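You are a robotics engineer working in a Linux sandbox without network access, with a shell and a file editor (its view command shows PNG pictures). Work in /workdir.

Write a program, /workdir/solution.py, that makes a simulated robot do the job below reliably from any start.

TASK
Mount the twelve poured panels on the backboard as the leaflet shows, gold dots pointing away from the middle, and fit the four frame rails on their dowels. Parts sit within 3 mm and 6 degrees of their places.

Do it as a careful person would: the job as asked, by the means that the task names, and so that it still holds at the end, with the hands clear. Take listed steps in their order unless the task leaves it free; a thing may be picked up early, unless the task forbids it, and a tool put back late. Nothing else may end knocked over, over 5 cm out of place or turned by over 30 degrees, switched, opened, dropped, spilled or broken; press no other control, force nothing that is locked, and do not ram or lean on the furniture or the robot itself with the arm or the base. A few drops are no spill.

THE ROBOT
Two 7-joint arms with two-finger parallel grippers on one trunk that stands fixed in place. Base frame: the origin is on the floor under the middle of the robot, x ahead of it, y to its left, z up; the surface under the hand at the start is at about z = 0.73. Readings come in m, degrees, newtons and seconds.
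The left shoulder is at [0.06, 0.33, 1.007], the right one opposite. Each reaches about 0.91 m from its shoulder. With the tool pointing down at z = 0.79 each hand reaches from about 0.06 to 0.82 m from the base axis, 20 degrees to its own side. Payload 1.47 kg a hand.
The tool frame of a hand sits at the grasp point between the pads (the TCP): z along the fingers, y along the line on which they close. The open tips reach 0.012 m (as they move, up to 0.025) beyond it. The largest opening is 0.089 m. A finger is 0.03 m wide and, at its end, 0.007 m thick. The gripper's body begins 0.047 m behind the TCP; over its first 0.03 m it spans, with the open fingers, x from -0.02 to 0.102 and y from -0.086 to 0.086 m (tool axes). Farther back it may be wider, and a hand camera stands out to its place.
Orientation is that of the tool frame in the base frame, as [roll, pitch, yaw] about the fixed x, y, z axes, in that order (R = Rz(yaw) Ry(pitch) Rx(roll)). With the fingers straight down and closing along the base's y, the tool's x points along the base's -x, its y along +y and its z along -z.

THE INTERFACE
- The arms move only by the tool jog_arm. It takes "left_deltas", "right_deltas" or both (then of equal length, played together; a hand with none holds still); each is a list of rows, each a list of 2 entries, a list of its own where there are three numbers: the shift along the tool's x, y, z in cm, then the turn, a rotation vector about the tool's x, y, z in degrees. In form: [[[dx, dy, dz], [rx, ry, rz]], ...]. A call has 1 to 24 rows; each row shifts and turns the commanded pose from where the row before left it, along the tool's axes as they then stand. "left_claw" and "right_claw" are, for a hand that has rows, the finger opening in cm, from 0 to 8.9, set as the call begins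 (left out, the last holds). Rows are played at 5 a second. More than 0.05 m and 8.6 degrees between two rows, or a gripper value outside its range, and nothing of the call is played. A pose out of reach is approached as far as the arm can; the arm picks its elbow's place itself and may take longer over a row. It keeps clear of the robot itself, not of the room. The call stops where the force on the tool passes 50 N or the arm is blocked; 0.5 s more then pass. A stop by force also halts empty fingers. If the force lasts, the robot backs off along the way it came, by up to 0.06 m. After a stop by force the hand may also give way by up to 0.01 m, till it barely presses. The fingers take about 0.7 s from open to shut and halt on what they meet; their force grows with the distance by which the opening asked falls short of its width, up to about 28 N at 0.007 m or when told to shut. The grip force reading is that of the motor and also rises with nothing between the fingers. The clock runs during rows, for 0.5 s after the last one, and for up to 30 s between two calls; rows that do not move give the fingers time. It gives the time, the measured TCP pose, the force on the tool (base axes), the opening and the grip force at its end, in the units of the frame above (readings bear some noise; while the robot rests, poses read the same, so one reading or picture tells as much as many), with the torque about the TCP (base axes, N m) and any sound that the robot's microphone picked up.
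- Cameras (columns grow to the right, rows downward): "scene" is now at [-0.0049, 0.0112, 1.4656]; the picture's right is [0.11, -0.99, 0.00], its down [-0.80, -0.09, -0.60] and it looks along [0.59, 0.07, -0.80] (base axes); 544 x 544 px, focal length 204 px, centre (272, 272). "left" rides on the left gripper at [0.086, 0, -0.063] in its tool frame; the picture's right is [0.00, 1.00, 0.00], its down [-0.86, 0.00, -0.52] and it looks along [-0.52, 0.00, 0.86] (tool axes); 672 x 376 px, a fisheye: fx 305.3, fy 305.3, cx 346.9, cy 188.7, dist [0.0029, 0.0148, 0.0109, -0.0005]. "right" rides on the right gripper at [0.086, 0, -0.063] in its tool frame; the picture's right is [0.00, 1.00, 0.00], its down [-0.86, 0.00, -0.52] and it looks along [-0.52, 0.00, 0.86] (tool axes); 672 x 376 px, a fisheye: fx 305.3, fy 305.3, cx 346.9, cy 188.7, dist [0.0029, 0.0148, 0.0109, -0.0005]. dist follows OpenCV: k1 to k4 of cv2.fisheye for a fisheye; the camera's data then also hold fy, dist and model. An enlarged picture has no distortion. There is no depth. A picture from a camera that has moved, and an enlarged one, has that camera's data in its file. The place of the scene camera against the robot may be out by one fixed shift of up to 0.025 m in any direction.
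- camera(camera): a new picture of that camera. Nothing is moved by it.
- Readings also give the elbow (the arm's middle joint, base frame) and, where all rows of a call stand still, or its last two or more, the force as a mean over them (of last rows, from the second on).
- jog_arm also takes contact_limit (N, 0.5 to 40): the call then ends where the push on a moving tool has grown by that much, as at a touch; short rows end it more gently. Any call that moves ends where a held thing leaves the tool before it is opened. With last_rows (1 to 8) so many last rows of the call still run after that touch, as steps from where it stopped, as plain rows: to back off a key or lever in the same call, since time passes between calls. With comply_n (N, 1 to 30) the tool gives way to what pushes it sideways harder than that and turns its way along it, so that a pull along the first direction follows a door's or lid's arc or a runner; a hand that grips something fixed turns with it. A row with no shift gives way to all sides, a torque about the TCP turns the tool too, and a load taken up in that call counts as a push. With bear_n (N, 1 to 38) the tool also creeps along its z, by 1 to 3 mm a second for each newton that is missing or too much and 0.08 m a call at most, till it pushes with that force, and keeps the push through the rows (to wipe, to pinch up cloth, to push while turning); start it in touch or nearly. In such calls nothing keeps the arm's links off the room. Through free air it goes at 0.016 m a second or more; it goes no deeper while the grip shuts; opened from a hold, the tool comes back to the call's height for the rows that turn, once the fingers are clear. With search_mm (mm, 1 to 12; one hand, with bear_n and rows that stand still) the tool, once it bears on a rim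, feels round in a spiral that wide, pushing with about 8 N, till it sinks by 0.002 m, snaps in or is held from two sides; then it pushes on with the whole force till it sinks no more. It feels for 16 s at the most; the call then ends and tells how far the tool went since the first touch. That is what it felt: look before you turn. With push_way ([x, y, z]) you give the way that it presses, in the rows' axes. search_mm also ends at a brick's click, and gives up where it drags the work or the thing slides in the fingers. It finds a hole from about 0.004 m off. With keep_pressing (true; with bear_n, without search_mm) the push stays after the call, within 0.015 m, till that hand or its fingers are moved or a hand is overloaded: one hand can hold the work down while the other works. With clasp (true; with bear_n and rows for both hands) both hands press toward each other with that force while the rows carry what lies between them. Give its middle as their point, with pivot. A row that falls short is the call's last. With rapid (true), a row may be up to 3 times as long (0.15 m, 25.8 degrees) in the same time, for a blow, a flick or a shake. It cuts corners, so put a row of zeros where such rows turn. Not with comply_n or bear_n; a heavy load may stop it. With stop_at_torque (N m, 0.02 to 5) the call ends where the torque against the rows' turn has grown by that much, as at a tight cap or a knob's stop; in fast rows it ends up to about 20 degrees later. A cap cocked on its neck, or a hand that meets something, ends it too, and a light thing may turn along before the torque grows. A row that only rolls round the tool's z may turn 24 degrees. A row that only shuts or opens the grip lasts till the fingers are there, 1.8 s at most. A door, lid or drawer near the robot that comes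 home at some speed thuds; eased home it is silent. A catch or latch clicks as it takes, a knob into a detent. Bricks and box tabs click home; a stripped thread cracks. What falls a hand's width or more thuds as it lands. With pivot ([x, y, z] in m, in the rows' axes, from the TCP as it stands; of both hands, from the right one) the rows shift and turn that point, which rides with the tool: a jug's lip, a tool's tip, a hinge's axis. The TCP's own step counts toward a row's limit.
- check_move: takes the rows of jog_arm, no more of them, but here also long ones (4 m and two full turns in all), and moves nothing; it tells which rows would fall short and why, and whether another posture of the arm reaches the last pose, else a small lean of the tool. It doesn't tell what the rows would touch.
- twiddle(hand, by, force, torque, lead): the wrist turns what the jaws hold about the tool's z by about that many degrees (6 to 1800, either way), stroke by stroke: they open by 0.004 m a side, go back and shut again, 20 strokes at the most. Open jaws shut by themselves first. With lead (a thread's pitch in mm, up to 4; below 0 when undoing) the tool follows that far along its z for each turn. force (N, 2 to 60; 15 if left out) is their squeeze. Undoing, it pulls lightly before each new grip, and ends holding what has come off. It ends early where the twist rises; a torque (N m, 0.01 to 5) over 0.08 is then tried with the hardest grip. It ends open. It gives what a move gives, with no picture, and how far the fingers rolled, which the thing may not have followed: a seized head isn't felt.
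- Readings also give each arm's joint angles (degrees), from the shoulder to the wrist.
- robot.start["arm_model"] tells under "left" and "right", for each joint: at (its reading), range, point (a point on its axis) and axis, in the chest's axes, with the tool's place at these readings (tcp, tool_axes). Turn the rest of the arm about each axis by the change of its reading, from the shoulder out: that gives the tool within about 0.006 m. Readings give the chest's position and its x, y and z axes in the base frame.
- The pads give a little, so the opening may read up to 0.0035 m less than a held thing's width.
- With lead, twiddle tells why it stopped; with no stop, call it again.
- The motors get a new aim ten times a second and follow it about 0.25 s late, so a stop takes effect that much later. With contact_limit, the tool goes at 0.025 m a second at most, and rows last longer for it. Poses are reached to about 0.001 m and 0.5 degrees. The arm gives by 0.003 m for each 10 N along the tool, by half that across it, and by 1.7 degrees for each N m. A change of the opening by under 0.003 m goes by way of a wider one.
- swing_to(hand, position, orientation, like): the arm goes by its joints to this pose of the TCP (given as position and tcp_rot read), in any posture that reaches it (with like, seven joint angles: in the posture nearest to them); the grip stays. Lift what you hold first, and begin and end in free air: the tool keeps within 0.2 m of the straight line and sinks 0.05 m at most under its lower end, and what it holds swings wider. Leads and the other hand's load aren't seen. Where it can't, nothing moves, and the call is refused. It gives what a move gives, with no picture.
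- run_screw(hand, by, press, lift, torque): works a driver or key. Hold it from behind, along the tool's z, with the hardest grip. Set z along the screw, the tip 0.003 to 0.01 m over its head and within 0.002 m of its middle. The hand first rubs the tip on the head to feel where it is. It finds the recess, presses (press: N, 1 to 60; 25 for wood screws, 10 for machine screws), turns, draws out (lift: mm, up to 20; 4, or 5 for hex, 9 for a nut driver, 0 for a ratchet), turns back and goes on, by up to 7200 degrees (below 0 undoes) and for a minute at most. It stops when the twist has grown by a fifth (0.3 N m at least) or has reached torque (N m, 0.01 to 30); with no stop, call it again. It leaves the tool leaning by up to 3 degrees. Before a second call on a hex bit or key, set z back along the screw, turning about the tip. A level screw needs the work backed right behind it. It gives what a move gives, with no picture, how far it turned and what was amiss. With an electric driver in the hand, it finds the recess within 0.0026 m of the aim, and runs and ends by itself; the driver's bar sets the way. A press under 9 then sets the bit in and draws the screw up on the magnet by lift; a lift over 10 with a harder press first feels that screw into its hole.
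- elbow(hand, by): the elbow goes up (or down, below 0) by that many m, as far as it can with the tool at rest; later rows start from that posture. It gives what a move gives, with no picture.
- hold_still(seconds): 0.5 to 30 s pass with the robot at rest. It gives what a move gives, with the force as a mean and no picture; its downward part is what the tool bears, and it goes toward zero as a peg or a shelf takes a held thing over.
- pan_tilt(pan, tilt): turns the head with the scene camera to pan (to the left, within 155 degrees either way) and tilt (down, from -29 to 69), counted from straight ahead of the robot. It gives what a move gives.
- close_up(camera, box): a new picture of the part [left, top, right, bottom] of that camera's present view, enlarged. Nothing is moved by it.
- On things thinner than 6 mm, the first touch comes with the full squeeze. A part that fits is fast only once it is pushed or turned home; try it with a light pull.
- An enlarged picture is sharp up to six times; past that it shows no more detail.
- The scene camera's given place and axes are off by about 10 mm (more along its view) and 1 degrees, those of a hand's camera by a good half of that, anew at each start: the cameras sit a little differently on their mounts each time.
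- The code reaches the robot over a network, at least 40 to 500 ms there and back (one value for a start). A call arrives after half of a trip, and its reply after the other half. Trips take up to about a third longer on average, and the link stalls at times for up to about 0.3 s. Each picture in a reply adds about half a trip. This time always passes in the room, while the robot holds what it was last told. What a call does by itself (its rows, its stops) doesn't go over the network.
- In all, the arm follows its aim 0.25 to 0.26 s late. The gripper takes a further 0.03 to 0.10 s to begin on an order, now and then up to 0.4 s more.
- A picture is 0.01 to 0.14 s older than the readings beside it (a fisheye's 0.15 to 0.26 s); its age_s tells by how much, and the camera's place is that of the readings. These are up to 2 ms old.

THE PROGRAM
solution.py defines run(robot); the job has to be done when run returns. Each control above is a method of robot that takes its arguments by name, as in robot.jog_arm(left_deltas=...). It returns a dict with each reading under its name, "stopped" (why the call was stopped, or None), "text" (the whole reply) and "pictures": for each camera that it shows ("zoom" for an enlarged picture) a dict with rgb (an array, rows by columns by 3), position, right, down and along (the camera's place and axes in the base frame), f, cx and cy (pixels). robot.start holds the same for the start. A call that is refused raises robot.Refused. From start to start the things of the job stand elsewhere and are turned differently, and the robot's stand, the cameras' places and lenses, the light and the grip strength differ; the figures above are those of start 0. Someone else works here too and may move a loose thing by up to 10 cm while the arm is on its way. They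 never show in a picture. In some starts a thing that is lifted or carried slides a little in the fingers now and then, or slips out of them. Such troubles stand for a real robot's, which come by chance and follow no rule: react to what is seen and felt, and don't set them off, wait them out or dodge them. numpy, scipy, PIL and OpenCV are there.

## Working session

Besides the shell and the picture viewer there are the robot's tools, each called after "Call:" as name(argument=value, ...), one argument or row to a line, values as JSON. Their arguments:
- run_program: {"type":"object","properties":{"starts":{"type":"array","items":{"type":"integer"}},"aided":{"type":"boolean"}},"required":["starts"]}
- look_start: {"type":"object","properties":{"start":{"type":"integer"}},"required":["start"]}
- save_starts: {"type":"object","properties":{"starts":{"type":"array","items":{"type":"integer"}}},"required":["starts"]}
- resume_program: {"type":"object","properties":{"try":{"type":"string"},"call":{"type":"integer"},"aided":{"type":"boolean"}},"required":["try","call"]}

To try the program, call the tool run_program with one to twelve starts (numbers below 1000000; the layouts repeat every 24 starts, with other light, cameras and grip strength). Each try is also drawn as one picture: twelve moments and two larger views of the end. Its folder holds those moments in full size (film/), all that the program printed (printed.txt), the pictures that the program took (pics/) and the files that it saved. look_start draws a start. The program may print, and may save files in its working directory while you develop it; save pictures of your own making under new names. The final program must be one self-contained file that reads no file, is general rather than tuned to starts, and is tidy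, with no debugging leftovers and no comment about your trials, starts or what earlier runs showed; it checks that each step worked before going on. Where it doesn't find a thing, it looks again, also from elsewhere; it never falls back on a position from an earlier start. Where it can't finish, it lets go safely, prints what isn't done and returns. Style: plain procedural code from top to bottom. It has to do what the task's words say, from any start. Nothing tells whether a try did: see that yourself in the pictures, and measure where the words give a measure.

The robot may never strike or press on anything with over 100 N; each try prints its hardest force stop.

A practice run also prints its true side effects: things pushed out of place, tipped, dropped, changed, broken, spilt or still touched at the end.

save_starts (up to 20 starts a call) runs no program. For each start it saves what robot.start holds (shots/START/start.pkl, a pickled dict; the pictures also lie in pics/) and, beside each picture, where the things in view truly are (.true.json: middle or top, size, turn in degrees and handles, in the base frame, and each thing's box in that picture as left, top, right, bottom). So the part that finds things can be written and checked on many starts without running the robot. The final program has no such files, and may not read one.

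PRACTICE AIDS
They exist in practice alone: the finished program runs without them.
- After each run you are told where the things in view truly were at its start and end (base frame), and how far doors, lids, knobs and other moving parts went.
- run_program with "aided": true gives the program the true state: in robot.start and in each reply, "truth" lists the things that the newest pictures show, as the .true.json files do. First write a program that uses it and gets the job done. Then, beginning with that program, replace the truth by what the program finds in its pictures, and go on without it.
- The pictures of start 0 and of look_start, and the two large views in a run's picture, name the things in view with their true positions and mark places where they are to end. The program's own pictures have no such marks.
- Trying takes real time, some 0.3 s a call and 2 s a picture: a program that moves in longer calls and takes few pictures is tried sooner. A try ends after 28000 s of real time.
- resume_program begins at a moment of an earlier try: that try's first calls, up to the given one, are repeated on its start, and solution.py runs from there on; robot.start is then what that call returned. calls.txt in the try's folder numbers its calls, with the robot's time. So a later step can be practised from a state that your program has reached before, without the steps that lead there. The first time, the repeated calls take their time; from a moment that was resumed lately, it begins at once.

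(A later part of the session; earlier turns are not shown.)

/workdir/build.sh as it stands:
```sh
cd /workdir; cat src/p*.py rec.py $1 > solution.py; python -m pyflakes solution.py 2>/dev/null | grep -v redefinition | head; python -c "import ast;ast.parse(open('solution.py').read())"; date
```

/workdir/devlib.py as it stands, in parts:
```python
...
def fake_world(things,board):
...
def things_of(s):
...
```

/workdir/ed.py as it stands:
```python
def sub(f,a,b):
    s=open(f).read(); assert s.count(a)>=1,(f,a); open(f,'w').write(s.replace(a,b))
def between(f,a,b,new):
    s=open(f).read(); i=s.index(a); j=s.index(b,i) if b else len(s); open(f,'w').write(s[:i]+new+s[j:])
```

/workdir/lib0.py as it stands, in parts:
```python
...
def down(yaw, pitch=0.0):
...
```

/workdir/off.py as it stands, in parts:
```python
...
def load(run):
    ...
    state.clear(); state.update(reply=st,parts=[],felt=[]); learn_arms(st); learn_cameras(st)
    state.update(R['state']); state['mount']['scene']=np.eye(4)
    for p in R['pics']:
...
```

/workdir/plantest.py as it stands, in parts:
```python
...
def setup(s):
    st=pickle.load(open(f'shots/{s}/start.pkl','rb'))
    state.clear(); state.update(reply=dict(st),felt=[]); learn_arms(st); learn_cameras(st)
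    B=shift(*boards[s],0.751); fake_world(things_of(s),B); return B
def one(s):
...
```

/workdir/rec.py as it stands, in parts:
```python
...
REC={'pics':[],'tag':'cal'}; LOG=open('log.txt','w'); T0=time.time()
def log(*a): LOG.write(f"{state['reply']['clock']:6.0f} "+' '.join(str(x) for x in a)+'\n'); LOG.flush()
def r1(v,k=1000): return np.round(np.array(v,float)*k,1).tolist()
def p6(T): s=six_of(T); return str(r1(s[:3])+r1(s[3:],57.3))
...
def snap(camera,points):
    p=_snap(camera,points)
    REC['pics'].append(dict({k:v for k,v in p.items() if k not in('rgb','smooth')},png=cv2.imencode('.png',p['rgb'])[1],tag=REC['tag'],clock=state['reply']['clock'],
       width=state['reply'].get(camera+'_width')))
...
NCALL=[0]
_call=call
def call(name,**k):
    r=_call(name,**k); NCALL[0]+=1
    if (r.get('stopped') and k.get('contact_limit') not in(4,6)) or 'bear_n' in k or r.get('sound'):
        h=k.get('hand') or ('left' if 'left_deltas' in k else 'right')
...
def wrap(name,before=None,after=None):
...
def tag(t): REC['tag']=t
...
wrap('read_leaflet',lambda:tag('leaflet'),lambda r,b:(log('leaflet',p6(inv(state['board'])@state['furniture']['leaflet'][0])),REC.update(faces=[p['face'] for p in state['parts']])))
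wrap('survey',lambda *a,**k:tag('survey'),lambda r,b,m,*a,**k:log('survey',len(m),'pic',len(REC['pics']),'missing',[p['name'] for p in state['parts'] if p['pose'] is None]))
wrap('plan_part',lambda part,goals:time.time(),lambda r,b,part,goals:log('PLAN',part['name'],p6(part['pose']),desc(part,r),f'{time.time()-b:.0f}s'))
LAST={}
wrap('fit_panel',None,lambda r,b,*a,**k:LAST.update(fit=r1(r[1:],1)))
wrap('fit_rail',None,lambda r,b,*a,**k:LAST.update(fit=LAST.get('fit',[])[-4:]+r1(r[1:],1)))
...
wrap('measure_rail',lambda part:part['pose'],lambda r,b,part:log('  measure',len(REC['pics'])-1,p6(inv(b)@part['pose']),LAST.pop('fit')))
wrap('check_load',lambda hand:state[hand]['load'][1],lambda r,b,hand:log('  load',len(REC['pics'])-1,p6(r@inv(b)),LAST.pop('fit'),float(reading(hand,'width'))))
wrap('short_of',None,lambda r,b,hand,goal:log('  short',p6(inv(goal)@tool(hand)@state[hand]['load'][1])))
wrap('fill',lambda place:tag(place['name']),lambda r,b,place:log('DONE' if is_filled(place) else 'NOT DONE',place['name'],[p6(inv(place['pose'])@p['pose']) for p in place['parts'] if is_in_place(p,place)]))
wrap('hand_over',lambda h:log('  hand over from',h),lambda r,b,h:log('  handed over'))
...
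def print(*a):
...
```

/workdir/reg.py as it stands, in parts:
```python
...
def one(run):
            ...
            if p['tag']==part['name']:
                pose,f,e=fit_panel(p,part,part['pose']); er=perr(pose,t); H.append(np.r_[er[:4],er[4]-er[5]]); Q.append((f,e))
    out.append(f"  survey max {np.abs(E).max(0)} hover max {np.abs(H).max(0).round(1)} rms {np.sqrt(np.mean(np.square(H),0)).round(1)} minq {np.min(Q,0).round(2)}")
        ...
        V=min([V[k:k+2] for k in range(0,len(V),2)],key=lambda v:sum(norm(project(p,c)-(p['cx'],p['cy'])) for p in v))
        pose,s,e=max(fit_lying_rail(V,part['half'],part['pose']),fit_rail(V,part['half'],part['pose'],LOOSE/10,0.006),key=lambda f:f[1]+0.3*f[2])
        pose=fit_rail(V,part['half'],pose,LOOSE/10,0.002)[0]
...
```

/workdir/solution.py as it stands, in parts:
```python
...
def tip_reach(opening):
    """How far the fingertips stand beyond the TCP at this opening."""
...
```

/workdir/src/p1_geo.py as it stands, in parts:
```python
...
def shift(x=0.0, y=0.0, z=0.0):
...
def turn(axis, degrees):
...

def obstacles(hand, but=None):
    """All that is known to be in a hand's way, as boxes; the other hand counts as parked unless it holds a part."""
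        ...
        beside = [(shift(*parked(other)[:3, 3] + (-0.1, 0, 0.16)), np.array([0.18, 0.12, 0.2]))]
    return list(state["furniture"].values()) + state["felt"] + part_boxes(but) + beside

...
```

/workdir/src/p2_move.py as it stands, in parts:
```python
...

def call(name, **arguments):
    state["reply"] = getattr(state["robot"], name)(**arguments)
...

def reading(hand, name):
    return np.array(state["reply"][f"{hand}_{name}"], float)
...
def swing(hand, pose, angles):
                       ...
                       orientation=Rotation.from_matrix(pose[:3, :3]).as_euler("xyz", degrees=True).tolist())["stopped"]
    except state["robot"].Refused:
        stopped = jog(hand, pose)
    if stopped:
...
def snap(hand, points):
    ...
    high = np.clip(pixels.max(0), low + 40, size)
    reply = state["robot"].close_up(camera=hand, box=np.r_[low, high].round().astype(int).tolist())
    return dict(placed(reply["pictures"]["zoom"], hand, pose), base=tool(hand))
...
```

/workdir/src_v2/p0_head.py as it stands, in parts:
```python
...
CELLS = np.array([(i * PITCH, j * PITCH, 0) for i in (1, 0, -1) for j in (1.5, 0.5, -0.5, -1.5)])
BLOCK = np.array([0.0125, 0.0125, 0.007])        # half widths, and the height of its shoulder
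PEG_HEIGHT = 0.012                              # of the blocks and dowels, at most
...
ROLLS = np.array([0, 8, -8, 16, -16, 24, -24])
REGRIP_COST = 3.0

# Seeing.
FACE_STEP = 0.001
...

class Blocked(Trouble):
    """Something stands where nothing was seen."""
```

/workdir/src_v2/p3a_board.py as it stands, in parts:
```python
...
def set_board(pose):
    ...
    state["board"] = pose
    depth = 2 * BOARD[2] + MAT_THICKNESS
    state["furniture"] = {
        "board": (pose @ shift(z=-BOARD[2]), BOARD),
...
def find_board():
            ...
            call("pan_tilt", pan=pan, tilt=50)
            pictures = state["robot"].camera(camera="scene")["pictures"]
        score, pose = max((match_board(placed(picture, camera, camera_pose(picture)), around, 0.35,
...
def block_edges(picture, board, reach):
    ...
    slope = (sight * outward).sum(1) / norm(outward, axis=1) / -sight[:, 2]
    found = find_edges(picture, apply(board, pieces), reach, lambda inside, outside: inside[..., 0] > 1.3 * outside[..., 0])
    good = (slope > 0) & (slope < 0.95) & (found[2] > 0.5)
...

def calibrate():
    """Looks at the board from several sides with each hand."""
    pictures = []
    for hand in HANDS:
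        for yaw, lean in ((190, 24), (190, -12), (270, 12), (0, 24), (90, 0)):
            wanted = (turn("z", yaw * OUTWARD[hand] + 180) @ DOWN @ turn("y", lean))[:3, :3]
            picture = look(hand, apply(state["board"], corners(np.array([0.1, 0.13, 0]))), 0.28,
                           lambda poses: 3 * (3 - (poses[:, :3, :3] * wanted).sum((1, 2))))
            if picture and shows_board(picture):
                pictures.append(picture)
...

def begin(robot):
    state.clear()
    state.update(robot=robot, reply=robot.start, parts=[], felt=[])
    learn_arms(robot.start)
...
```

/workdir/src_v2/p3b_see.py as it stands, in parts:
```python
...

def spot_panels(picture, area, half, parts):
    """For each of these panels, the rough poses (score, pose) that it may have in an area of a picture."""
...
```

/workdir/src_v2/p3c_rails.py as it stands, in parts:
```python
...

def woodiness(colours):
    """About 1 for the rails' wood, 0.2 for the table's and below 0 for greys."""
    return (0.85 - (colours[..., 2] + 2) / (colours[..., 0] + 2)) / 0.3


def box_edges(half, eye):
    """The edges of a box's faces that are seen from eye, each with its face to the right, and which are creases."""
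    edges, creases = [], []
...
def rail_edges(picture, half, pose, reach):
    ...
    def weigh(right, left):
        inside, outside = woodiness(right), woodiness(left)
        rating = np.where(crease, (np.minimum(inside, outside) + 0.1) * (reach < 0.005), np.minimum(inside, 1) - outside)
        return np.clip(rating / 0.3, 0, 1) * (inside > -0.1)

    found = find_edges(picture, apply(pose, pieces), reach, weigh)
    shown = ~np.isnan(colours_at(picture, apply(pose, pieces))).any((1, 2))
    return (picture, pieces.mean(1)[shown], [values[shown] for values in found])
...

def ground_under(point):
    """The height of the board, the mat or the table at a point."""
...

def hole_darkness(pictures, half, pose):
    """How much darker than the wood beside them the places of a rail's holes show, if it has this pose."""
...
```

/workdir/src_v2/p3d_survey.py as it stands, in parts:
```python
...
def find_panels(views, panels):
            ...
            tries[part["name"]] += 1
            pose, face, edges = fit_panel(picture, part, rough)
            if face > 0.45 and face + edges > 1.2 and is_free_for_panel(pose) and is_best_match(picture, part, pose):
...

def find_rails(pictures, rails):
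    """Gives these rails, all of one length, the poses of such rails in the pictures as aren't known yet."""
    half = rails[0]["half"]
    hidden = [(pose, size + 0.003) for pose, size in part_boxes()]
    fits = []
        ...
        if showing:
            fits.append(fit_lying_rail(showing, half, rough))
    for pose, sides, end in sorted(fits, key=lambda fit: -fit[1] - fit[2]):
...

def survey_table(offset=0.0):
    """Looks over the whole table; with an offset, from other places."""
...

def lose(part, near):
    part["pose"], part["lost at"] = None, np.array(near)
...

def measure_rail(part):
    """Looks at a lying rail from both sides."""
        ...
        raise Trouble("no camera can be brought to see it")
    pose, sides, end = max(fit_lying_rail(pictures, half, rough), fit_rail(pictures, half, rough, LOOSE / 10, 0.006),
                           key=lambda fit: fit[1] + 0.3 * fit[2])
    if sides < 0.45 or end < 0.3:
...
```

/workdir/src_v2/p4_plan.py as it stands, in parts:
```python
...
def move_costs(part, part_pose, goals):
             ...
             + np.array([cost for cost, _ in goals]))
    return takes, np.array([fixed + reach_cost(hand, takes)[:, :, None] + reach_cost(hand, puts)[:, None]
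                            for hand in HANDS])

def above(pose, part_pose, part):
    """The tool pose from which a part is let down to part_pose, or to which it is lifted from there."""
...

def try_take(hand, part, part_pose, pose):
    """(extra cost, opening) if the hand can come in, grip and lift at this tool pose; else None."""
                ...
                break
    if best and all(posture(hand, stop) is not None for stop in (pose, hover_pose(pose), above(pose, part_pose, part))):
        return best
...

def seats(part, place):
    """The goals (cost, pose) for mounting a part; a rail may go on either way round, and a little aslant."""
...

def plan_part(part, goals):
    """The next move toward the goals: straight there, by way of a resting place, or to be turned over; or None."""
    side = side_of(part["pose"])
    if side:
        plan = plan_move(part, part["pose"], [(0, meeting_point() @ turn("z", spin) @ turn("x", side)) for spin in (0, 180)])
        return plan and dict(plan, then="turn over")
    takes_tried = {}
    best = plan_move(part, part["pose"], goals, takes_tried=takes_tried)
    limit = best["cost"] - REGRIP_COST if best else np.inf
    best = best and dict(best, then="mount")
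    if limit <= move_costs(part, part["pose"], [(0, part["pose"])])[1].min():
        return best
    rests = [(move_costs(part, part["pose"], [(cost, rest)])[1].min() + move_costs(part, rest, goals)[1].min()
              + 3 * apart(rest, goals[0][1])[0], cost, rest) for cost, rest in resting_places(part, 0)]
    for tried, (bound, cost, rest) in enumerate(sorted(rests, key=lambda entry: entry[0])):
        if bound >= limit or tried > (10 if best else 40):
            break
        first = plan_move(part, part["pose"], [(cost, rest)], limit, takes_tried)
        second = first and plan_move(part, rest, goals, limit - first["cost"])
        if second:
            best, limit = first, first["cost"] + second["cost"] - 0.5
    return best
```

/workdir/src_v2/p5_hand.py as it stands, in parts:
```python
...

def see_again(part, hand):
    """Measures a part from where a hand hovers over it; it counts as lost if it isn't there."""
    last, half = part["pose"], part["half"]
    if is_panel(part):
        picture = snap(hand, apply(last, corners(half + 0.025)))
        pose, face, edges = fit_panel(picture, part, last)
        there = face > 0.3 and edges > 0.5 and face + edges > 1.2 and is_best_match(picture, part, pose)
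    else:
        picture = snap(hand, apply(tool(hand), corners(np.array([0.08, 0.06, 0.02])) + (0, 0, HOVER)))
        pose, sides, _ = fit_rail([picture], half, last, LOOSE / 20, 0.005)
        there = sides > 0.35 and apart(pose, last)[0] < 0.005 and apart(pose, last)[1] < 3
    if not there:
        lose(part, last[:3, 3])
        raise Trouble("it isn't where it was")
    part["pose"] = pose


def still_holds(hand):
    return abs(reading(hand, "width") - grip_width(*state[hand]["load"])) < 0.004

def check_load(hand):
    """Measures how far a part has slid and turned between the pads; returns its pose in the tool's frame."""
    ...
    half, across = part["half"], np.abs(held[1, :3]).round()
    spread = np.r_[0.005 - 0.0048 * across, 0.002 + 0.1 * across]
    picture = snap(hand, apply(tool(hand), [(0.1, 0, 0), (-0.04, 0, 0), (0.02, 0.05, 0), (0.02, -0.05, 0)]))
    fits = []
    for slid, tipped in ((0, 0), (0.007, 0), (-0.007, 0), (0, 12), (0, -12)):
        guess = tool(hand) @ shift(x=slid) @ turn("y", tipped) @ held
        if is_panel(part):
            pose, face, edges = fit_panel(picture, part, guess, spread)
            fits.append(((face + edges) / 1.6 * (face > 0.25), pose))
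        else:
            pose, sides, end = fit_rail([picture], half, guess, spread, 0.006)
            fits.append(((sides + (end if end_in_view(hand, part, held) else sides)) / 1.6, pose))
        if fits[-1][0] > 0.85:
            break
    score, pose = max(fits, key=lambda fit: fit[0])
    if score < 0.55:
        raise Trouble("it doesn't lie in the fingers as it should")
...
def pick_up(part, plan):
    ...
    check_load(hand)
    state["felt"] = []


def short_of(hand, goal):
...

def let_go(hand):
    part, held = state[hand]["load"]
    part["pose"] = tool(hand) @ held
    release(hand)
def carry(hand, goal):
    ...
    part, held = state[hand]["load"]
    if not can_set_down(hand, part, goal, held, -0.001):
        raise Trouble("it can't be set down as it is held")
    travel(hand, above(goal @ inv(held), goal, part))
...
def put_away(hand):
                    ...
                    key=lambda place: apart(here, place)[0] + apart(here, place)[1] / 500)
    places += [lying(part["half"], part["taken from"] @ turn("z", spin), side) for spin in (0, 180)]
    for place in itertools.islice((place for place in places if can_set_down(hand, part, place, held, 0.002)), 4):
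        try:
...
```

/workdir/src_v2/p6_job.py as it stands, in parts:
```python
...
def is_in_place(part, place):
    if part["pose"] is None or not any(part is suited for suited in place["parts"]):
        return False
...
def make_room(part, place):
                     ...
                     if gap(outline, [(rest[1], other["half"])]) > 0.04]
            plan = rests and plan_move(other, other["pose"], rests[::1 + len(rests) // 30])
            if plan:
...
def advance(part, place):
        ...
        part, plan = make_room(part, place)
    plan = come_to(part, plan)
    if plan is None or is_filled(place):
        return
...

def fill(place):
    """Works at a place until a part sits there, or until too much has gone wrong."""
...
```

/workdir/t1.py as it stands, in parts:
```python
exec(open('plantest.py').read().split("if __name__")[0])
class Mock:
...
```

```bash
cd /workdir && cat > t.py <<'E'
from ed import *
r='src/p3c_rails.py'
between(r,'def woodiness','def box_edges','''def woodiness(colours):
    """About 1 for the rails' wood, 0.2 for the table's, and below 0 for greys and for most paints."""
    red, green, blue = np.moveaxis(colours + 2, -1, 0)
    return (0.85 - blue / red) / 0.3 - 5 * np.maximum(0, np.abs(2 * green - red - blue) / red - 0.25)


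''')
between(r,'        inside, outside = woodiness(right)','    found = find_edges','''        inside, outside = woodiness(right), woodiness(left)
        outline = np.maximum(np.minimum(inside, 1) - outside, (np.minimum(inside, outside) - 0.4) * (reach < 0.002))
        rating = np.where(crease, (np.minimum(inside, outside) + 0.1) * (reach < 0.005), outline)
        return np.clip(rating / 0.3, 0, 1) * (inside > -0.1)

''')
between(r,'def ground_under','def hole_darkness','''def let_down(half, pose, side, things):
    """The pose in which a rail comes to rest, rolled onto a side, on the ground and these things below a pose."""
    level, along = lying(half, pose, 0), np.linspace(0.001, half[0], 30)
    ahead, behind = (ground_under(apply(level, np.outer(sign * along, (1, 0, 0))), things) for sign in (1, -1))
    slopes = (ahead[:, None] - behind) / (along[:, None] + along)
    middles = behind + slopes * along
    pitch = -np.degrees(np.arctan(slopes.flat[middles.argmax()]))
    return shift(z=middles.max() - ground_under(pose[:3, 3])) @ lying(half, pose, side) @ turn("x", -side) @ turn("y", pitch) @ turn("x", side)


def fit_lying_rail(pictures, half, rough, things):
    """Like fit_rail for a rail that lies about: on a narrow side or a broad one, on the ground or on these things."""
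    eye = np.mean([picture["pose"][:3, 3] for picture in pictures], 0)
    fits = []
    for side in (0, 90):
        low, high = (let_down(half, along_sight(eye, rough, let_down(half, rough, side, under)[2, 3]), side, under)
                     for under in ([], things))
        for guess, slack in itertools.product([low] + [high] * (apart(low, high)[0] > 0.001), (1, 10)):
            spread = np.array([(0.01, 0.01, 0.0005 * slack), (0.005 * slack, 0.01 * slack, 0.05)]) @ np.abs(turn("x", side)[:3, :3])
            fit = fit_rail(pictures, half, guess, spread.ravel())
            fits.append((fit[1] + 0.3 * fit[2] - 0.2 * (slack > 1) - 0.05 * (guess is high), fit))
    return max(fits, key=lambda entry: entry[0])[1]


''')
g='src/p1_geo.py'
sub(g,'''def obstacles(hand, but=None):''','''def ground_under(points, things=()):
    """The height of the table, the mat, the board or any of these boxes at points."""
    table, table_half = state["furniture"]["table"]
    heights = table[2, 3] + table_half[2]
    for pose, half in [state["furniture"]["mat"], state["furniture"]["board"], *things]:
        inside = (np.abs((points - pose[:3, 3]) * (1, 1, 0) @ pose[:3, :3]) < half).all(-1)
        heights = np.maximum(heights, inside * (pose[2, 3] + np.abs(pose[2, :3]) @ half))
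    return heights


def lying(half, pose, side):
    """The pose of a box that lies level on the ground at a pose's place and heading, rolled onto a side."""
    height = ground_under(pose[:3, 3]) + half[1 if side % 180 else 2]
    return shift(*pose[:2, 3], height) @ turn("z", np.degrees(np.arctan2(pose[1, 0], pose[0, 0]))) @ turn("x", side)


def along_sight(eye, pose, height):
    """A pose moved toward an eye, or away from it, to a height."""
    sight = pose[:3, 3] - eye
    return moved_to(pose, eye + sight * (height - eye[2]) / sight[2])


def obstacles(hand, but=None):''')
sub(g,'''+ state["felt"] + part_boxes(but) + beside''','''+ state["pegs"] + state["felt"] + part_boxes(but) + beside''')
b='src/p3a_board.py'
sub(b,'''    depth = 2 * BOARD[2] + MAT_THICKNESS
''','''    state["pegs"] = [(pose @ shift(*place), np.array([width, width, PEG_HEIGHT]))
                     for places, width in ((CELLS, BLOCK[0]), (DOWELS, 0.003)) for place in places]
    depth = 2 * BOARD[2] + MAT_THICKNESS
''')
sub('src/p0_head.py','''BLOCK = np''','''DOWELS = np.array([(i * x, j * y, 0) for x, y in ((0.108, 0.1), (0.06, 0.14)) for i in (1, -1) for j in (1, -1)])
BLOCK = np''')
s='src/p3b_see.py'
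sub(s,'''def spot_panels(''','''def fit_lying_panel(picture, part, rough):
    """Like fit_panel; the panel is taken to lie flat on the ground unless the picture speaks against that."""
    free = fit_panel(picture, part, rough)
    face = along_sight(picture["pose"][:3, 3], free[0] @ shift(z=PANEL[2]), ground_under(free[0][:3, 3]) + 2 * PANEL[2])
    level = lying(PANEL, face, 0)
    flat = fit_panel_edges(picture, part, level, LOOSE * (1, 1, 0.05, 0.02, 0.02, 1), level)
    return flat if flat[1] + 2 * flat[2] > free[1] + 2 * free[2] - 0.2 else free


def spot_panels(''')
d='src/p3d_survey.py'
sub(d,'fit_panel(picture, part, rough)','fit_lying_panel(picture, part, rough)')
sub(d,'''hidden = [(pose, size + 0.003) for pose, size in part_boxes()]''','''hidden = [(pose, size + 0.003) for pose, size in part_boxes() if size is not PANEL]''')
sub(d,'fit_lying_rail(showing, half, rough)','fit_lying_rail(showing, half, rough, state["pegs"] + part_boxes())')
sub(d,'''max(fit_lying_rail(pictures, half, rough), fit_rail(pictures, half, rough, LOOSE / 10, 0.006),
                           key=''','''max(fit_lying_rail(pictures, half, rough, state["pegs"] + part_boxes(but=part)),
                           fit_rail(pictures, half, rough, LOOSE / 10, 0.006), key=''')
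h='src/p5_hand.py'
sub(h,'pose, face, edges = fit_panel(picture, part, last)','pose, face, edges = fit_lying_panel(picture, part, last)')
between(h,'    spread = np.r_[0.005 - 0.0048','    score, pose = max(fits','''    spread = np.r_[0.005 - 0.0048 * across, 0.002 + 0.1 * across]
    picture = snap(hand, apply(tool(hand), [(0.1, 0, 0), (-0.04, 0, 0), (0.02, 0.05, 0), (0.02, -0.05, 0)]))
    fits = []
    for sunk, tipped in ((0, 0), (0.003, 0), (0.009, 0), (0.003, 12), (0.003, -12)):
        guess = shift(z=-sunk) @ tool(hand) @ turn("y", tipped) @ held
        if is_panel(part):
            pose, face, edges = fit_panel(picture, part, guess, spread)
            fits.append(((face + edges) / 1.6 * (face > 0.25), pose))
        else:
            pose, sides, end = fit_rail([picture], half, guess, spread * (0.3, 1, 1, 1, 1, 1), 0.005 if sunk else 0.0019)
            fits.append(((sides + (end if end_in_view(hand, part, held) else sides)) / 1.6, pose))
        if fits[-1][0] > 0.85:
            break
''')
sub('off.py',"state.update(R['state']);","state.update(R['state']); f=dict(state['furniture']); set_board(state['board']); state['furniture']=f; state['tried']=[];")
sub('reg.py',"pose,f,e=fit_panel(p,part,part['pose'])","pose,f,e=fit_lying_panel(p,part,part['pose'])")
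sub('reg.py',"fit_lying_rail(V,part['half'],part['pose'])","fit_lying_rail(V,part['half'],part['pose'],state['pegs']+part_boxes(but=part))")
E
python t.py; export OMP_NUM_THREADS=1 OPENBLAS_NUM_THREADS=1; time python reg.py > reg2.txt; paste -d'\n' <(grep "survey\|MISS" reg1.txt) <(grep "survey\|MISS" reg2.txt) | cut -c1-160; grep " al" reg2.txt | awk '{s=$(NF-1); e=$NF; if (s<0.85||e<0.8) print}'
```

```text
  MISSING yellow

  survey max [3.3 1.4 7.6 1. ] hover max [1.2 0.9 1.  1.3 3.9] rms [0.6 0.5 0.7 0.4 1.7] minq [0.75 0.79]

  survey max [ 2.3  3.3 10.   0.7] hover max [1.  0.8 2.  0.7 1.2] rms [0.5 0.5 1.3 0.3 0.7] minq [0.85 0.82]

  MISSING orange

  survey max [1.9 2.6 7.5 1. ] hover max [0.7 0.7 1.5 0.8 2.3] rms [0.4 0.4 0.8 0.5 0.9] minq [0.71 0.75]

  survey max [1.5 1.3 8.7 1. ] hover max [0.4 0.9 1.5 0.8 1.4] rms [0.3 0.5 0.9 0.4 0.8] minq [0.8 0.7]

  survey max [0.9 1.  5.2 0.5] hover max [ 4.2  6.3  7.4 19.5 14.6] rms [1.4 1.9 2.2 5.6 4.3] minq [-0.19  0.13]

  survey max [ 2.5  1.2 12.8  1. ] hover max [1.2 1.1 1.5 0.9 4.8] rms [0.7 0.6 1.1 0.5 1.5] minq [0.85 0.83]

  survey max [2.9 1.7 7.3 0.7] hover max [1.5 0.8 1.6 0.7 3.8] rms [0.6 0.4 1.  0.4 1.3] minq [0.76 0.64]

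  MISSING yellow

  survey max [4.7 1.9 8.2 1.2] hover max [0.8 0.6 0.8 1.  0.9] rms [0.4 0.3 0.4 0.5 0.5] minq [0.69 0.78]
multiprocessing.pool.RemoteTraceback: 
"""
Traceback (most recent call last):
  File "/workdir/reg.py", line 11, in one
    for h in (LONG_RAIL,SHORT_RAIL): find_rails(S,[p for p in state['parts'] if p['half'] is h])
                                     ~~~~~~~~~~^^^^^^^^^^^^^^^^^^^^^^^^^^^^^^^^^^^^^^^^^^^^^^^^^
  File "/workdir/src/p3d_survey.py", line 35, in find_rails
    fits.append(fit_lying_rail(showing, half, rough, state["pegs"] + part_boxes()))
                ~~~~~~~~~~~~~~^^^^^^^^^^^^^^^^^^^^^^^^^^^^^^^^^^^^^^^^^^^^^^^^^^^^
  File "/workdir/src/p3c_rails.py", line 70, in fit_lying_rail
    for guess, slack in itertools.product([low] + [high] * (apart(low, high)[0] > 0.001), (1, 10)):
                                                  ~~~~~~~^~~~~~~~~~~~~~~~~~~~~~~~~~~~~~~
TypeError: can't multiply sequence by non-int of type 'numpy.bool'
"""

The above exception was the direct cause of the following exception:

Traceback (most recent call last):
  File "/workdir/reg.py", line 32, in <module>
    with mp.Pool(2) as pool: print('\n'.join(pool.map(one,RUNS)))
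                                             ~~~~~~~~^^^^^^^^^^
TypeError: can't multiply sequence by non-int of type 'numpy.bool'

real	2m16.325s
user	3m52.332s
sys	0m30.905s
```

```bash
cd /workdir && cat > t.py <<'E'
from ed import *
r='src/p3c_rails.py'
sub(r,'''        for guess, slack in itertools.product([low] + [high] * (apart(low, high)[0] > 0.001), (1, 10)):''','''        for guess, slack in itertools.product((low,) if np.allclose(low, high) else (low, high), (1, 10)):''')
p='src/p4_plan.py'
between(p,'    return takes, np.array([fixed','def above','''    total = np.array([fixed + reach_cost(hand, takes)[:, :, None] + reach_cost(hand, puts)[:, None] for hand in HANDS])
    for hand, take in state["tried"]:
        total[HANDS.index(hand), norm((takes - take) * (0.1, 0.1, 0.1, 1), axis=(2, 3)) < 0.02] += RETRY_COST
    return takes, total


''')
sub('src/p0_head.py','REGRIP_COST = 3.0\n','REGRIP_COST = 3.0\nRETRY_COST = 1.5                                # for a grip like one that has failed\n')
between(p,'    if best and all(posture','def seats','''    stops = (pose, hover_pose(pose), above(pose, part_pose, part))
    return best if best and all(reaches(hand, stop, 0.0) for stop in stops) else None


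def can_set_down(hand, part, goal, held, margin):
    """Whether the hand can bring a part to a goal, let go and draw back, with this much clearance."""
    pose, boxes = goal @ inv(held), obstacles(hand, but=part)
    stops = (pose, above(pose, goal, part), hover_pose(pose), pose @ shift(z=-0.015), pose @ shift(z=-0.03))
    return (all(room_for_hand(stop, grip_width(part, held) + RELEASE, boxes) > margin for stop in stops)
            and all(reaches(hand, stop, margin - 0.0015) for stop in stops[:3]))


def plan_move(part, part_pose, goals, known, limit=np.inf):
    """The cheapest way to bring a part to one of the goals (cost, pose) in one grip; or None.

    known keeps, from call to call, what has been worked out about taking and setting down.
    """
    takes, costs = move_costs(part, part_pose, goals)
    grips = grip_choices(part, side_of(part_pose))[1]
    best, routes_tried = None, set()
    for index in np.argsort(costs, axis=None):
        h, g, r, k = np.unravel_index(index, costs.shape)
        hand, take, goal, cost = HANDS[h], takes[g, r], goals[k][1], costs[h, g, r, k]
        taking, putting = (h, take.tobytes()), (h, g, goal.tobytes())
        kind = h, k, tuple(np.round(grips[g][:3, 0], 1))
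        if cost >= limit or len(routes_tried) > 10:
            break
        if not (known.get(taking, True) and known.get(putting, True)) or kind in routes_tried:
            continue
        held = inv(grips[g])
        if putting not in known:
            known[putting] = can_set_down(hand, part, goal, held, 0.0015)
        if taking not in known and known[putting]:
            known[taking] = try_take(hand, part, part_pose, take)
        if not known[putting] or not known[taking] or cost + known[taking][0] >= limit:
            continue
        if route(hand, above(take, part_pose, part), above(goal @ grips[g], goal, part),
                 grip_width(part, held), (part, held)):
            best = {"cost": cost + known[taking][0], "hand": hand, "held": held, "take": take,
                    "goal": goal, "opening": known[taking][1], "then": "rest"}
            limit = best["cost"] - 0.2
        else:
            routes_tried.add(kind)
    return best


''')
sub(p,'''def try_take(''','''def reaches(hand, pose, spare):
    return spare_reach(hand, pose) > spare and posture(hand, pose) is not None


def try_take(''')
between(p,'def plan_part','','''def plan_part(part, goals):
    """The next move toward the goals: straight there, by way of a resting place, or to be turned over; or None."""
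    side, known = side_of(part["pose"]), {}
    if side:
        meetings = [(0, meeting_point() @ turn("z", spin) @ turn("x", side)) for spin in (0, 180)]
        plan = plan_move(part, part["pose"], meetings, known)
        return plan and dict(plan, then="turn over")
    if overlaps(goals[0][1], part["half"] + 0.003, part_boxes(but=part)):
        return None
    best = plan_move(part, part["pose"], goals, known)
    limit = best["cost"] - REGRIP_COST if best else np.inf
    best = best and dict(best, then="mount")
    if limit <= move_costs(part, part["pose"], [(0, part["pose"])])[1].min():
        return best
    rests = [(move_costs(part, part["pose"], [(cost, rest)])[1].min() + move_costs(part, rest, goals)[1].min()
              + 3 * apart(rest, goals[0][1])[0], cost, rest) for cost, rest in resting_places(part, 0)]
    for tried, (bound, cost, rest) in enumerate(sorted(rests, key=lambda entry: entry[0])):
        if bound >= limit or tried > (10 if best else 40):
            break
        first = plan_move(part, part["pose"], [(cost, rest)], known, limit)
        second = first and plan_move(part, rest, goals, known, limit - first["cost"])
        if second:
            best, limit = first, first["cost"] + second["cost"] - 0.5
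    return best
''')
sub(p,'meetings = [(0, meeting','in_the_air = [(0, meeting'); sub(p,'part["pose"], meetings, known','part["pose"], in_the_air, known')
m='src/p2_move.py'
between(m,'def call(','def reading','''def ask(name, **arguments):
    try:
        return getattr(state["robot"], name)(**arguments)
    except state["robot"].Refused as refusal:
        raise Refusal(f"{name} was refused: {refusal}") from None


def call(name, **arguments):
    """Asks the robot for a move and keeps the readings at its end."""
    state["reply"] = ask(name, **arguments)
    return state["reply"]


''')
sub(m,'except state["robot"].Refused:\n        stopped','except Refusal:\n        stopped')
sub(m,'state["robot"].close_up(camera=hand,','ask("close_up", camera=hand,')
sub('src/p3a_board.py','state["robot"].camera(camera="scene")','ask("camera", camera="scene")')
sub('src/p0_head.py','class Blocked','''class Refusal(Trouble):
    """The robot wouldn't take a call."""


class Blocked''')
b='src/p3a_board.py'
between(b,'\n\ndef begin(','','')
sub(b,'''    pictures = []
    for hand in HANDS:
        for yaw, lean in''','''    pictures = []
    for hand in reversed(HANDS):
        park(hand)
    for hand in HANDS:
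        for yaw, lean in''')
sub(b,'''            wanted = (turn("z", yaw * OUTWARD[hand] + 180) @ DOWN @ turn("y", lean))[:3, :3]
            picture = look(hand, apply(state["board"], corners(np.array([0.1, 0.13, 0]))), 0.28,
                           lambda poses: 3 * (3 - (poses[:, :3, :3] * wanted).sum((1, 2))))
''','''            picture = look_at_board(hand, np.array([0.1, 0.13, 0]), yaw, lean)
''')
sub(b,'''def calibrate():''','''def look_at_board(hand, half, yaw, lean):
    """A picture of so much of the board, with the hand turned and leaning about so; or None."""
    wanted = (turn("z", yaw * OUTWARD[hand] + 180) @ DOWN @ turn("y", lean))[:3, :3]
    return look(hand, apply(state["board"], corners(half)), 0.28,
                lambda poses: 3 * (3 - (poses[:, :3, :3] * wanted).sum((1, 2))))


def calibrate():''')
s='src/p3b_see.py'
sub(s,'def spot_panels(','''def seen_panel(picture, part, rough, likeness=0.3):
    """A panel's pose if the picture shows it near a rough one; else None."""
    pose, face, edges = fit_lying_panel(picture, part, rough)
    sure = face > likeness and edges > 0.4 and face + edges > 1.2
    return pose if sure and is_best_match(picture, part, pose) else None


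def spot_panels(''')
d='src/p3d_survey.py'
between(d,'            pose, face, edges = fit_lying_panel','\n\ndef find_rails','''            pose = seen_panel(picture, part, rough, 0.45)
            if pose is not None and is_free_for_panel(pose):
                part["pose"] = pose
''')
between(d,'def lose(','def measure_rail','''def lose(part, near=None):
    part["pose"], part["lost at"] = None, None if near is None else np.array(near)


def search(part):
    """Looks for a part where it was last, then from beside that, then all over the table."""
    if part.get("lost at") is not None:
        reach = np.full(2, 0.11 + part["half"][0] / 2)
        survey([part["lost at"]], reach, 2.6 * reach[0])
        if part["pose"] is None:
            survey(part["lost at"] + corners(np.array([0.06, 0.08, 0]))[[0, 2, 6, 4]], reach, 2.6 * reach[0])
    for offset in (0.0, 0.05, -0.02):
        if part["pose"] is None:
            survey_table(offset)


''')
sub(d,'def survey_table(offset=0.0)','def survey_table(offset)')
h='src/p5_hand.py'
between(h,'def see_again','def still_holds','''def see_again(part, hand):
    """Measures a part from where a hand hovers over it; it counts as lost if it isn't there."""
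    last, half = part["pose"], part["half"]
    if is_panel(part):
        pose = seen_panel(snap(hand, apply(last, corners(half + 0.025))), part, last)
    else:
        picture = snap(hand, apply(tool(hand), corners(np.array([0.08, 0.06, 0.02])) + (0, 0, HOVER)))
        pose, sides, _ = fit_rail([picture], half, last, LOOSE / 20, 0.005)
        if sides < 0.35 or apart(pose, last)[0] > 0.005 or apart(pose, last)[1] > 3:
            pose = None
    if pose is None:
        lose(part, last[:3, 3])
        raise Trouble("it isn't where it was")
    part["pose"] = pose


''')
sub(h,'''    if not can_set_down(hand, part, goal, held, -0.001):
''','''    if not can_set_down(hand, part, goal, held, -0.001):
''')
sub(h,'''                let_go(hand)
                return
        jog(hand, above''','''                part["pose"] = lying(part["half"], goal @ shift(z=-part["half"][2]), 0)
                release(hand)
                return
        jog(hand, above''')
sub(h,'''    places += [lying(part["half"], part["taken from"] @ turn("z", spin), side) for spin in (0, 180)]
''','''    places += [lying(part["half"], part["taken from"] @ turn("z", spin), side) for spin in (0, 180)]
''')
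j='src/p6_job.py'
sub(j,'rests[::1 + len(rests) // 30])','rests[::1 + len(rests) // 30], {})')
sub(j,'''    state["felt"] = []
    raise Trouble''','''    state["felt"] = []
    lose(part, part["pose"][:3, 3])
    raise Trouble''')
sub(j,'''    plan = come_to(part, plan)
''','''    state["tried"].append((plan["hand"], plan["take"]))
    plan = come_to(part, plan)
''')
between(j,'def fill(','','''def effort(part, place):
    """About how hard it is to bring a part to a place."""
    return 50 if side_of(part["pose"]) else min(40, move_costs(part, part["pose"], seats(part, place["pose"]))[1].min())


def fill(place):
    """Works at a place until a part sits there, or until too much has gone wrong."""
    state["tried"], troubles = [], 0
    for _ in range(14):
        try:
            recover()
            for part in place["parts"]:
                if part["pose"] is None and not is_filled(place):
                    search(part)
            loose = [part for part in place["parts"] if part["pose"] is not None and is_loose(part)]
            if is_filled(place) or not loose or troubles > 5:
                return
            advance(min(loose, key=lambda part: effort(part, place)), place)
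        except Trouble as trouble:
            print(f"{place['name']}: {trouble}")
            troubles += 1
            for part in state["parts"]:
                if isinstance(trouble, Blocked) and is_loose(part):
                    lose(part)


def inspect():
    """Looks at the work from several sides; a part that doesn't show in its place counts as lost."""
    recover()
    pictures = [look_at_board(hand, FRAME + 0.005, yaw, lean) for hand in HANDS for yaw, lean in ((190, 24), (270, 12))]
    pictures = [picture for picture in pictures if picture]
    if not pictures:
        raise Trouble("no camera can be brought to see the work")
    for place, part in itertools.product(state["places"], state["parts"]):
        if not is_in_place(part, place):
            continue
        if is_panel(part):
            poses = (seen_panel(picture, part, place["pose"]) for picture in pictures)
        else:
            pose, sides, _ = fit_rail(pictures, part["half"], part["pose"], LOOSE / 5, 0.004)
            poses = [pose if sides > 0.5 else None]
        if not any(is_in_place(dict(part, pose=pose), place) for pose in poses):
            lose(part, place["pose"][:3, 3])


def persist(step, *arguments):
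    """Tries a step up to three times; returns whether it worked."""
    for _ in range(3):
        try:
            step(*arguments)
            return True
        except Trouble as trouble:
            print(f"{step.__name__}: {trouble}")
    return False


def complete(places):
    """Fills these places and checks them, going over them again where something is amiss."""
    for _ in range(3):
        for place in places:
            fill(place)
        persist(inspect)
        if all(is_filled(place) for place in places):
            return


def run(robot):
    state.clear()
    state.update(robot=robot, reply=robot.start, parts=[], places=[], felt=[], tried=[])
    learn_arms(robot.start)
    learn_cameras(robot.start)
    if not (persist(find_board) and persist(calibrate) and persist(read_leaflet)):
        print("Not done: the panels and the rails.")
        return
    state["parts"] += [{"name": name, "half": half, "pose": None}
                       for name, half in (("long rail", LONG_RAIL), ("short rail", SHORT_RAIL)) * 2]
    state["places"] = list_places()
    complete(state["places"][:len(CELLS)])
    complete(state["places"])
    persist(recover)
    for hand in HANDS:
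        persist(park, hand)
    missing = [place["name"] for place in state["places"] if not is_filled(place)]
    print(f"Not done: {', '.join(missing)}." if missing else "The panels and the rails are in their places.")
''')
sub(j,'''    if part["pose"] is None or not any(part is suited for suited in place["parts"]):''','''    if part["pose"] is None or part["name"] != place["parts"][0]["name"]:''')
sub('plantest.py',"state.update(reply=dict(st),felt=[])","state.update(reply=dict(st),felt=[],tried=[])")
sub('plantest.py',"fake_world(things_of(s),B); return B","fake_world(things_of(s),B); set_board(B); return B")
c='rec.py'
sub(c,"wrap('fill',lambda place:tag(place['name']),lambda r,b,place:log(","wrap('inspect',lambda:tag('inspect'),lambda r,b:log('INSPECT pic',len(REC['pics'])-1,'not filled',[p['name'] for p in state['places'] if not is_filled(p)],LAST.pop('fit',0)))\nwrap('fill',lambda place:(tag(place['name']),is_filled(place))[1],lambda r,b,place:b or log(")
sub(c,"wrap('fit_panel',None,","wrap('fit_lying_panel',None,lambda r,b,*a,**k:LAST.update(fit=r1(r[1:],1)))\nwrap('fit_panel',None,")
sub(c,"    r=_call(name,**k); NCALL[0]+=1\n","    try: r=_call(name,**k); NCALL[0]+=1\n    except Refusal as e: log('REFUSED',str(e)[:200]); raise\n")
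sub(c,"lambda r,b,m,*a,**k:log('survey',len(m),'pic',len(REC['pics']),'missing',[p['name'] for p in state['parts'] if p['pose'] is None])","lambda r,b,m,*a,**k:log('survey',len(m),'pic',len(REC['pics'])-1,'missing',[p['name'] for p in state['parts'] if p['pose'] is None])")
sub(c,"tag=REC['tag'],","tag=REC['tag'],poses=[q['pose'] for q in state['parts']],load=state[camera]['load'] and state[camera]['load'][1],")
open('drop.py','w').write('''

RNG=np.random.default_rng(int(time.time()*1000)%100000); DROPS={}
_travel=travel
def travel(hand,goal):
    load=state[hand]['load']
    if load and DROPS.get(id(load[0]),0)<(1 if is_panel(load[0]) else 2) and RNG.random()<(0.3 if is_panel(load[0]) else 0.7):
        legs=route_from_here(hand,goal,400); steps=[s for l in legs or [] for s in l]
        if len(steps)>2:
            DROPS[id(load[0])]=DROPS.get(id(load[0]),0)+1
            k=int(len(steps)*RNG.uniform(0.4,1)); k=min(max(k,1),len(steps)-1)
            for s in steps[:k]: swing(hand,*s)
            log('DROP',load[0]['name'],p6(inv(state['board'])@tool(hand)@load[1]))
            jog(hand,steps[k][0],0.012,opening=float(reading(hand,'width'))+0.004)
            set_fingers(hand,0)
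            if still_holds(hand): log('still held')
            else: raise Trouble('dropped on purpose')
    _travel(hand,goal)
''')
E
python t.py; sh build.sh; export OMP_NUM_THREADS=1 OPENBLAS_NUM_THREADS=1; time python reg.py > reg2.txt; grep "survey\|MISS" reg2.txt | cut -c1-160; grep " al" reg2.txt | awk '{s=$(NF-1); e=$NF; if (s<0.85||e<0.8) print}'
```

```text
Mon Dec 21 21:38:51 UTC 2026
  MISSING yellow
  survey max [0.7 0.7 2.  1.1] hover max [1.2 0.9 0.8 1.3 3.9] rms [0.5 0.5 0.5 0.4 1.6] minq [0.75 0.78]
  survey max [2.3 0.8 6.6 0.6] hover max [0.9 0.7 2.  0.5 0.5] rms [0.4 0.4 1.2 0.3 0.2] minq [0.85 0.81]
  survey max [1.9 2.6 8.5 0.9] hover max [0.5 0.6 1.5 0.7 2.3] rms [0.3 0.3 0.9 0.4 0.7] minq [0.71 0.76]
  survey max [1.5 1.1 8.7 1. ] hover max [0.4 0.8 1.4 0.7 1.4] rms [0.3 0.5 0.8 0.4 0.5] minq [0.8  0.72]
  survey max [0.9 1.  4.3 0.5] hover max [ 2.9  1.2  5.6  6.2 12. ] rms [1.1 0.7 1.7 1.8 3.5] minq [-0.41  0.13]
  survey max [ 2.1  1.5 12.8  1. ] hover max [1.1 1.  1.4 0.9 4.8] rms [0.7 0.6 1.  0.5 1.4] minq [0.85 0.81]
  survey max [2.5 1.1 7.3 0.7] hover max [1.1 0.9 1.6 0.6 2. ] rms [0.5 0.4 0.8 0.3 0.6] minq [0.76 0.64]
  survey max [1.1 1.9 4.3 1.1] hover max [0.7 0.6 0.5 1.1 0.2] rms [0.4 0.3 0.3 0.5 0.1] minq [0.69 0.7 ]
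  long  al -0.2 ac  0.2 z -1.4 yaw -0.8 tilt  90/ 90 | long  al -0.4 ac  0.5 z -1.5 yaw -0.6 tilt  90/ 90 0.75 0.89
  long  al  0.2 ac  0.4 z -0.9 yaw -0.0 tilt   0/  0 | long  al -0.3 ac  0.3 z -0.2 yaw -0.1 tilt   0/  0 0.94 0.64
real	3m33.587s
user	6m5.058s
sys	0m46.320s
```

```bash
cd /workdir && cat > t.py <<'E'
from ed import *
sub('src/p3b_see.py','''    return flat if flat[1] + 2 * flat[2] > free[1] + 2 * free[2] - 0.2 else free''','''    doubt = 0.2 + 100 * max(0.0, level[2, 3] - free[0][2, 3] - 0.003)
    return flat if flat[1] + 2 * flat[2] > free[1] + 2 * free[2] - doubt else free''')
E
python t.py; cat > t2.py <<'E'
exec(open('off.py').read())
R=load('014_start70'); part=state['parts'][0]
for k,p in enumerate(R['pics'][:20]):
    if p['tag']=='survey':
        rough=shift(0.584,-0.198,0.749)@turn('z',-87)
        if np.isfinite(colours_at(p,apply(rough,corners(PANEL)))).all():
            a=fit_panel(p,part,rough); b=fit_lying_panel(p,part,rough); print(k,a[0][:3,3],tilt_of(a[0]),a[1:],b[0][:3,3],b[1:])
R=load('014_start54'); part=[p for p in state['parts'] if p['half'] is not PANEL and p['half'][0]<0.1 and p['half'][0]>0.05][0]; part['half']=SHORT_RAIL
hand='left'; held=inv(top_grip(SHORT_RAIL,0.041,0.02,40)); print(six_of(inv(held)))
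for off in (0.041,0.05,0.025):
  held=inv(top_grip(SHORT_RAIL,off,0.02,40))
  if abs(inv(held)[0,3]-0.0314)<0.002: break
held=inv(top_grip(SHORT_RAIL,0.025,0.02,40)); g=inv(held); print(g[:3,3])
for dep in (0.02,0.015,0.01):
    for off in (0.025,0.05): print(dep,off,top_grip(SHORT_RAIL,off,dep,40)[:3,3])
E
export OMP_NUM_THREADS=1 OPENBLAS_NUM_THREADS=1; python t2.py
```

```text
16 [ 0.584  -0.1987  0.7498] 6.367937987159779 (0.453628808259964, np.float64(1.0)) [ 0.5835 -0.1981  0.7502] (0.4531198740005493, np.float64(1.0))
17 [ 0.586  -0.1984  0.7535] 0.6831453090401055 (0.9443020820617676, np.float64(1.0)) [ 0.5845 -0.1985  0.7507] (0.9435322284698486, np.float64(1.0))
[ 0.0474  0.      0.0228 -0.     -2.4435 -0.    ]
[0.0314 0.     0.0228]
0.02 0.025 [0.0314 0.     0.0228]
0.02 0.05 [0.0564 0.     0.0228]
0.015 0.025 [0.0314 0.     0.0278]
0.015 0.05 [0.0564 0.     0.0278]
0.01 0.025 [0.0314 0.     0.0328]
0.01 0.05 [0.0564 0.     0.0328]
```

```bash
cd /workdir && cat > t2.py <<'E'
exec(open('off.py').read())
R=load('014_start54'); part={'half':SHORT_RAIL,'name':'short rail','pose':None}
hand='left'; held=inv(top_grip(SHORT_RAIL,0.025,0.01,40))
state[hand]['load']=part,held
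still_holds=lambda h:True
_f=fit_rail
def fit_rail(*a):
    r=_f(*a); print('    ',np.round(r[1:],2)); return r
for k in range(133,144):
    p=R['pics'][k]; tool=lambda h:p['base']; snap=lambda *a:p
    r=check_load(hand); print(k,(six_of(inv(held)@r)*[1000,1000,1000,57,57,57]).round(1))
E
export OMP_NUM_THREADS=1 OPENBLAS_NUM_THREADS=1; python t2.py; time python plantest.py 4 6 17 22 20 | cut -c1-400
```

```text
     [0.93 0.67]
133 [ 0.4  0.2 -1.1 -0.   0.  -0.1]
     [0.83 0.67]
134 [-0.8  0.  -0.5 -0.  -1.7 -0.1]
     [0.9  0.43]
     [0.91 0.44]
     [0.91 0.41]
     [0.63 0.67]
     [0.86 0.03]
135 [-1.  -0.2 -3.7  0.   0.5 -0.1]
     [0.87 0.43]
     [0.87 0.43]
     [0.87 0.43]
     [0.61 0.67]
     [0.84 0.02]
136 [-1.6 -0.4 -3.5  0.   2.4 -0. ]
     [0.88 0.67]
137 [-2.6 -0.4 -3.1  0.   2.   0. ]
     [0.85 0.4 ]
     [0.85 0.4 ]
     [0.85 0.39]
     [0.83 0.  ]
     [0.84 0.03]
138 [-1.6 -0.3 -3.   0.   1.8  0. ]
     [0.91 0.62]
139 [-1.5 -0.3 -2.6  0.   2.  -0. ]
     [0.89 0.41]
     [0.89 0.39]
     [0.88 0.55]
140 [-2.1 -0.3 -2.9  0.   2.5 -0. ]
     [0.9  0.67]
141 [-1.6 -0.3 -2.7  0.   2.2 -0. ]
     [0.88 0.05]
     [0.87 0.67]
142 [-1.4 -0.1 -2.  -0.  -3.7 -0. ]
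     [0.95 0.  ]
     [0.94 0.67]
143 [ 0.4  0.  -5.2 -0.  -4.7  0. ]
4 [0.6  0.15] 12s purple:r6.3 l-10 r16 rest > l0.0; pink:r2.6 l30; white:r1.1 l-20 rest > l0.0
6 [0.7 0. ] 10s purple:r1.1 l20 rest > l0.5 l-10; teal:r3.6 l-20 r8; green:l3.8 l30; white:r8.1 l50 r8; long:l12.7 l-20 s8 o-128 h33; short:l5.8 l-20 r8 o-53 h33
17 [0.64 0.1 ] 10s purple:r0.0 rest > l0.0; green:l0.4 l-10 rest > l0.7 l-10; pink:r2.5 l30; long:l2.7 o-75 h29 turn over
22 [0.64 0.05] 10s pink:r2.2 l30 rest > l0.0; long:l3.6 l-10 o77 h31; short:l3.5 l10 r8 o23 h27 turn over
20 [0.6  0.05] 4s short:r0.3 o25 h20 turn over
real	0m24.538s
user	0m45.335s
sys	0m0.206s
```

```bash
cd /workdir && cat > t.py <<'E'
from ed import *
h='src/p5_hand.py'
sub(h,'spread * (0.3, 1, 1, 1, 1, 1)','spread * (0.06, 1, 1, 1, 1, 1)')
sub(h,'def check_load(hand):','def check_load(hand, least=0.55):')
sub(h,'if score < 0.55:','if score < least:')
sub(h,'''    check_load(hand)
    state["felt"] = []''','''    check_load(hand, 0.55 if is_panel(part) else 0.68)
    state["felt"] = []''')
sub('rec.py',"wrap('check_load',lambda hand:state[hand]['load'][1],lambda r,b,hand:","wrap('check_load',lambda hand,*a:state[hand]['load'][1],lambda r,b,hand,*a:")
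E
python t.py; export OMP_NUM_THREADS=1 OPENBLAS_NUM_THREADS=1; python t2.py | grep -v "^   "; sh build.sh drop.py; python -m pyflakes solution.py | head
```

```text
133 [ 0.   0.2 -1.  -0.  -0.3 -0.1]
134 [-0.   0.  -0.5 -0.  -1.  -0.1]
135 [ 0.  -0.2 -3.6  0.   1.  -0.1]
136 [-0.1 -0.4 -3.   0.   3.2 -0.1]
137 [-0.2 -0.4 -2.8  0.   3.8 -0. ]
138 [-7.1 -0.4  1.1  0.  11.   0. ]
139 [ 0.1 -0.3 -2.2  0.   3.1 -0. ]
140 [-0.1 -0.3 -2.6  0.   3.9 -0. ]
141 [-0.2 -0.3 -2.6  0.   3.4 -0.1]
142 [-0.2 -0.1 -2.   0.  -2.7 -0.1]
143 [ 0.   0.  -5.2 -0.  -4.9  0. ]
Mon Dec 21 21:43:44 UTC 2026
python3.13: No module named pyflakes
```

```bash
cd /workdir && cat > t.py <<'E'
from ed import *
h='src/p5_hand.py'
sub(h,'''        guess = shift(z=-sunk) @ tool(hand) @ turn("y", tipped) @ held
''','''        guess = shift(z=-sunk) @ tool(hand) @ pads @ turn("y", tipped) @ inv(pads) @ held
''')
sub(h,'''    fits = []
    for sunk''','''    pads, fits = shift(z=tip_reach(grip_width(part, held)) - 0.006), []
    for sunk''')
sub(h,'if fits[-1][0] > 0.85:','if fits[-1][0] > (0.85 if is_panel(part) else 0.72):')
E
python t.py; cat > lint.py <<'E'
import symtable,builtins,sys,re
src=open(sys.argv[1]).read(); top=symtable.symtable(src,'s','exec')
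defined={s.get_name() for s in top.get_symbols() if s.is_assigned() or s.is_imported() or s.is_namespace()}|set(dir(builtins))
used=set()
def walk(t):
    for s in t.get_symbols():
        if s.is_referenced() and (s.is_global() or t is top):
            used.add(s.get_name())
            if s.get_name() not in defined: print('UNDEFINED',s.get_name(),'in',t.get_name())
        elif t.get_type()=='function' and s.is_local() and not s.is_referenced() and s.get_name() not in('_',) and not s.get_name().startswith('.') and len(sys.argv)>2:
            if len(re.findall(r'\b'+s.get_name()+r'\b',src))<2 or not any(s.get_name() in c.get_identifiers() for c in t.get_children()): print('unused local',s.get_name(),t.get_name())
    for c in t.get_children(): walk(c)
walk(top)
if len(sys.argv)>2: print('unused',defined-used-set(dir(builtins)))
E
echo 'cd /workdir; cat src/p*.py rec.py $1 > solution.py; python lint.py solution.py; date' > build.sh
export OMP_NUM_THREADS=1 OPENBLAS_NUM_THREADS=1; python t2.py | grep -v "^   "; sh build.sh drop.py
```

```text
133 [ 0.   0.2 -1.  -0.  -0.3 -0.1]
134 [-0.   0.  -0.5 -0.  -1.  -0.1]
135 [-0.  -0.2 -2.9  0.   0.5 -0.1]
136 [-0.1 -0.3 -2.9  0.   3.1 -0. ]
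137 [-0.3 -0.4 -2.8  0.   3.8 -0. ]
138 [-0.3 -0.3 -2.9  0.   2.9 -0. ]
139 [-0.3 -0.3 -2.2  0.   2.7 -0. ]
140 [-0.5 -0.3 -2.5  0.   3.7 -0. ]
141 [-0.5 -0.3 -2.6  0.   3.1 -0.1]
142 [-0.5 -0.1 -1.9  0.  -3.1 -0.1]
143 [-0.3  0.  -5.3 -0.  -5.2  0. ]
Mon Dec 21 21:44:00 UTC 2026
```

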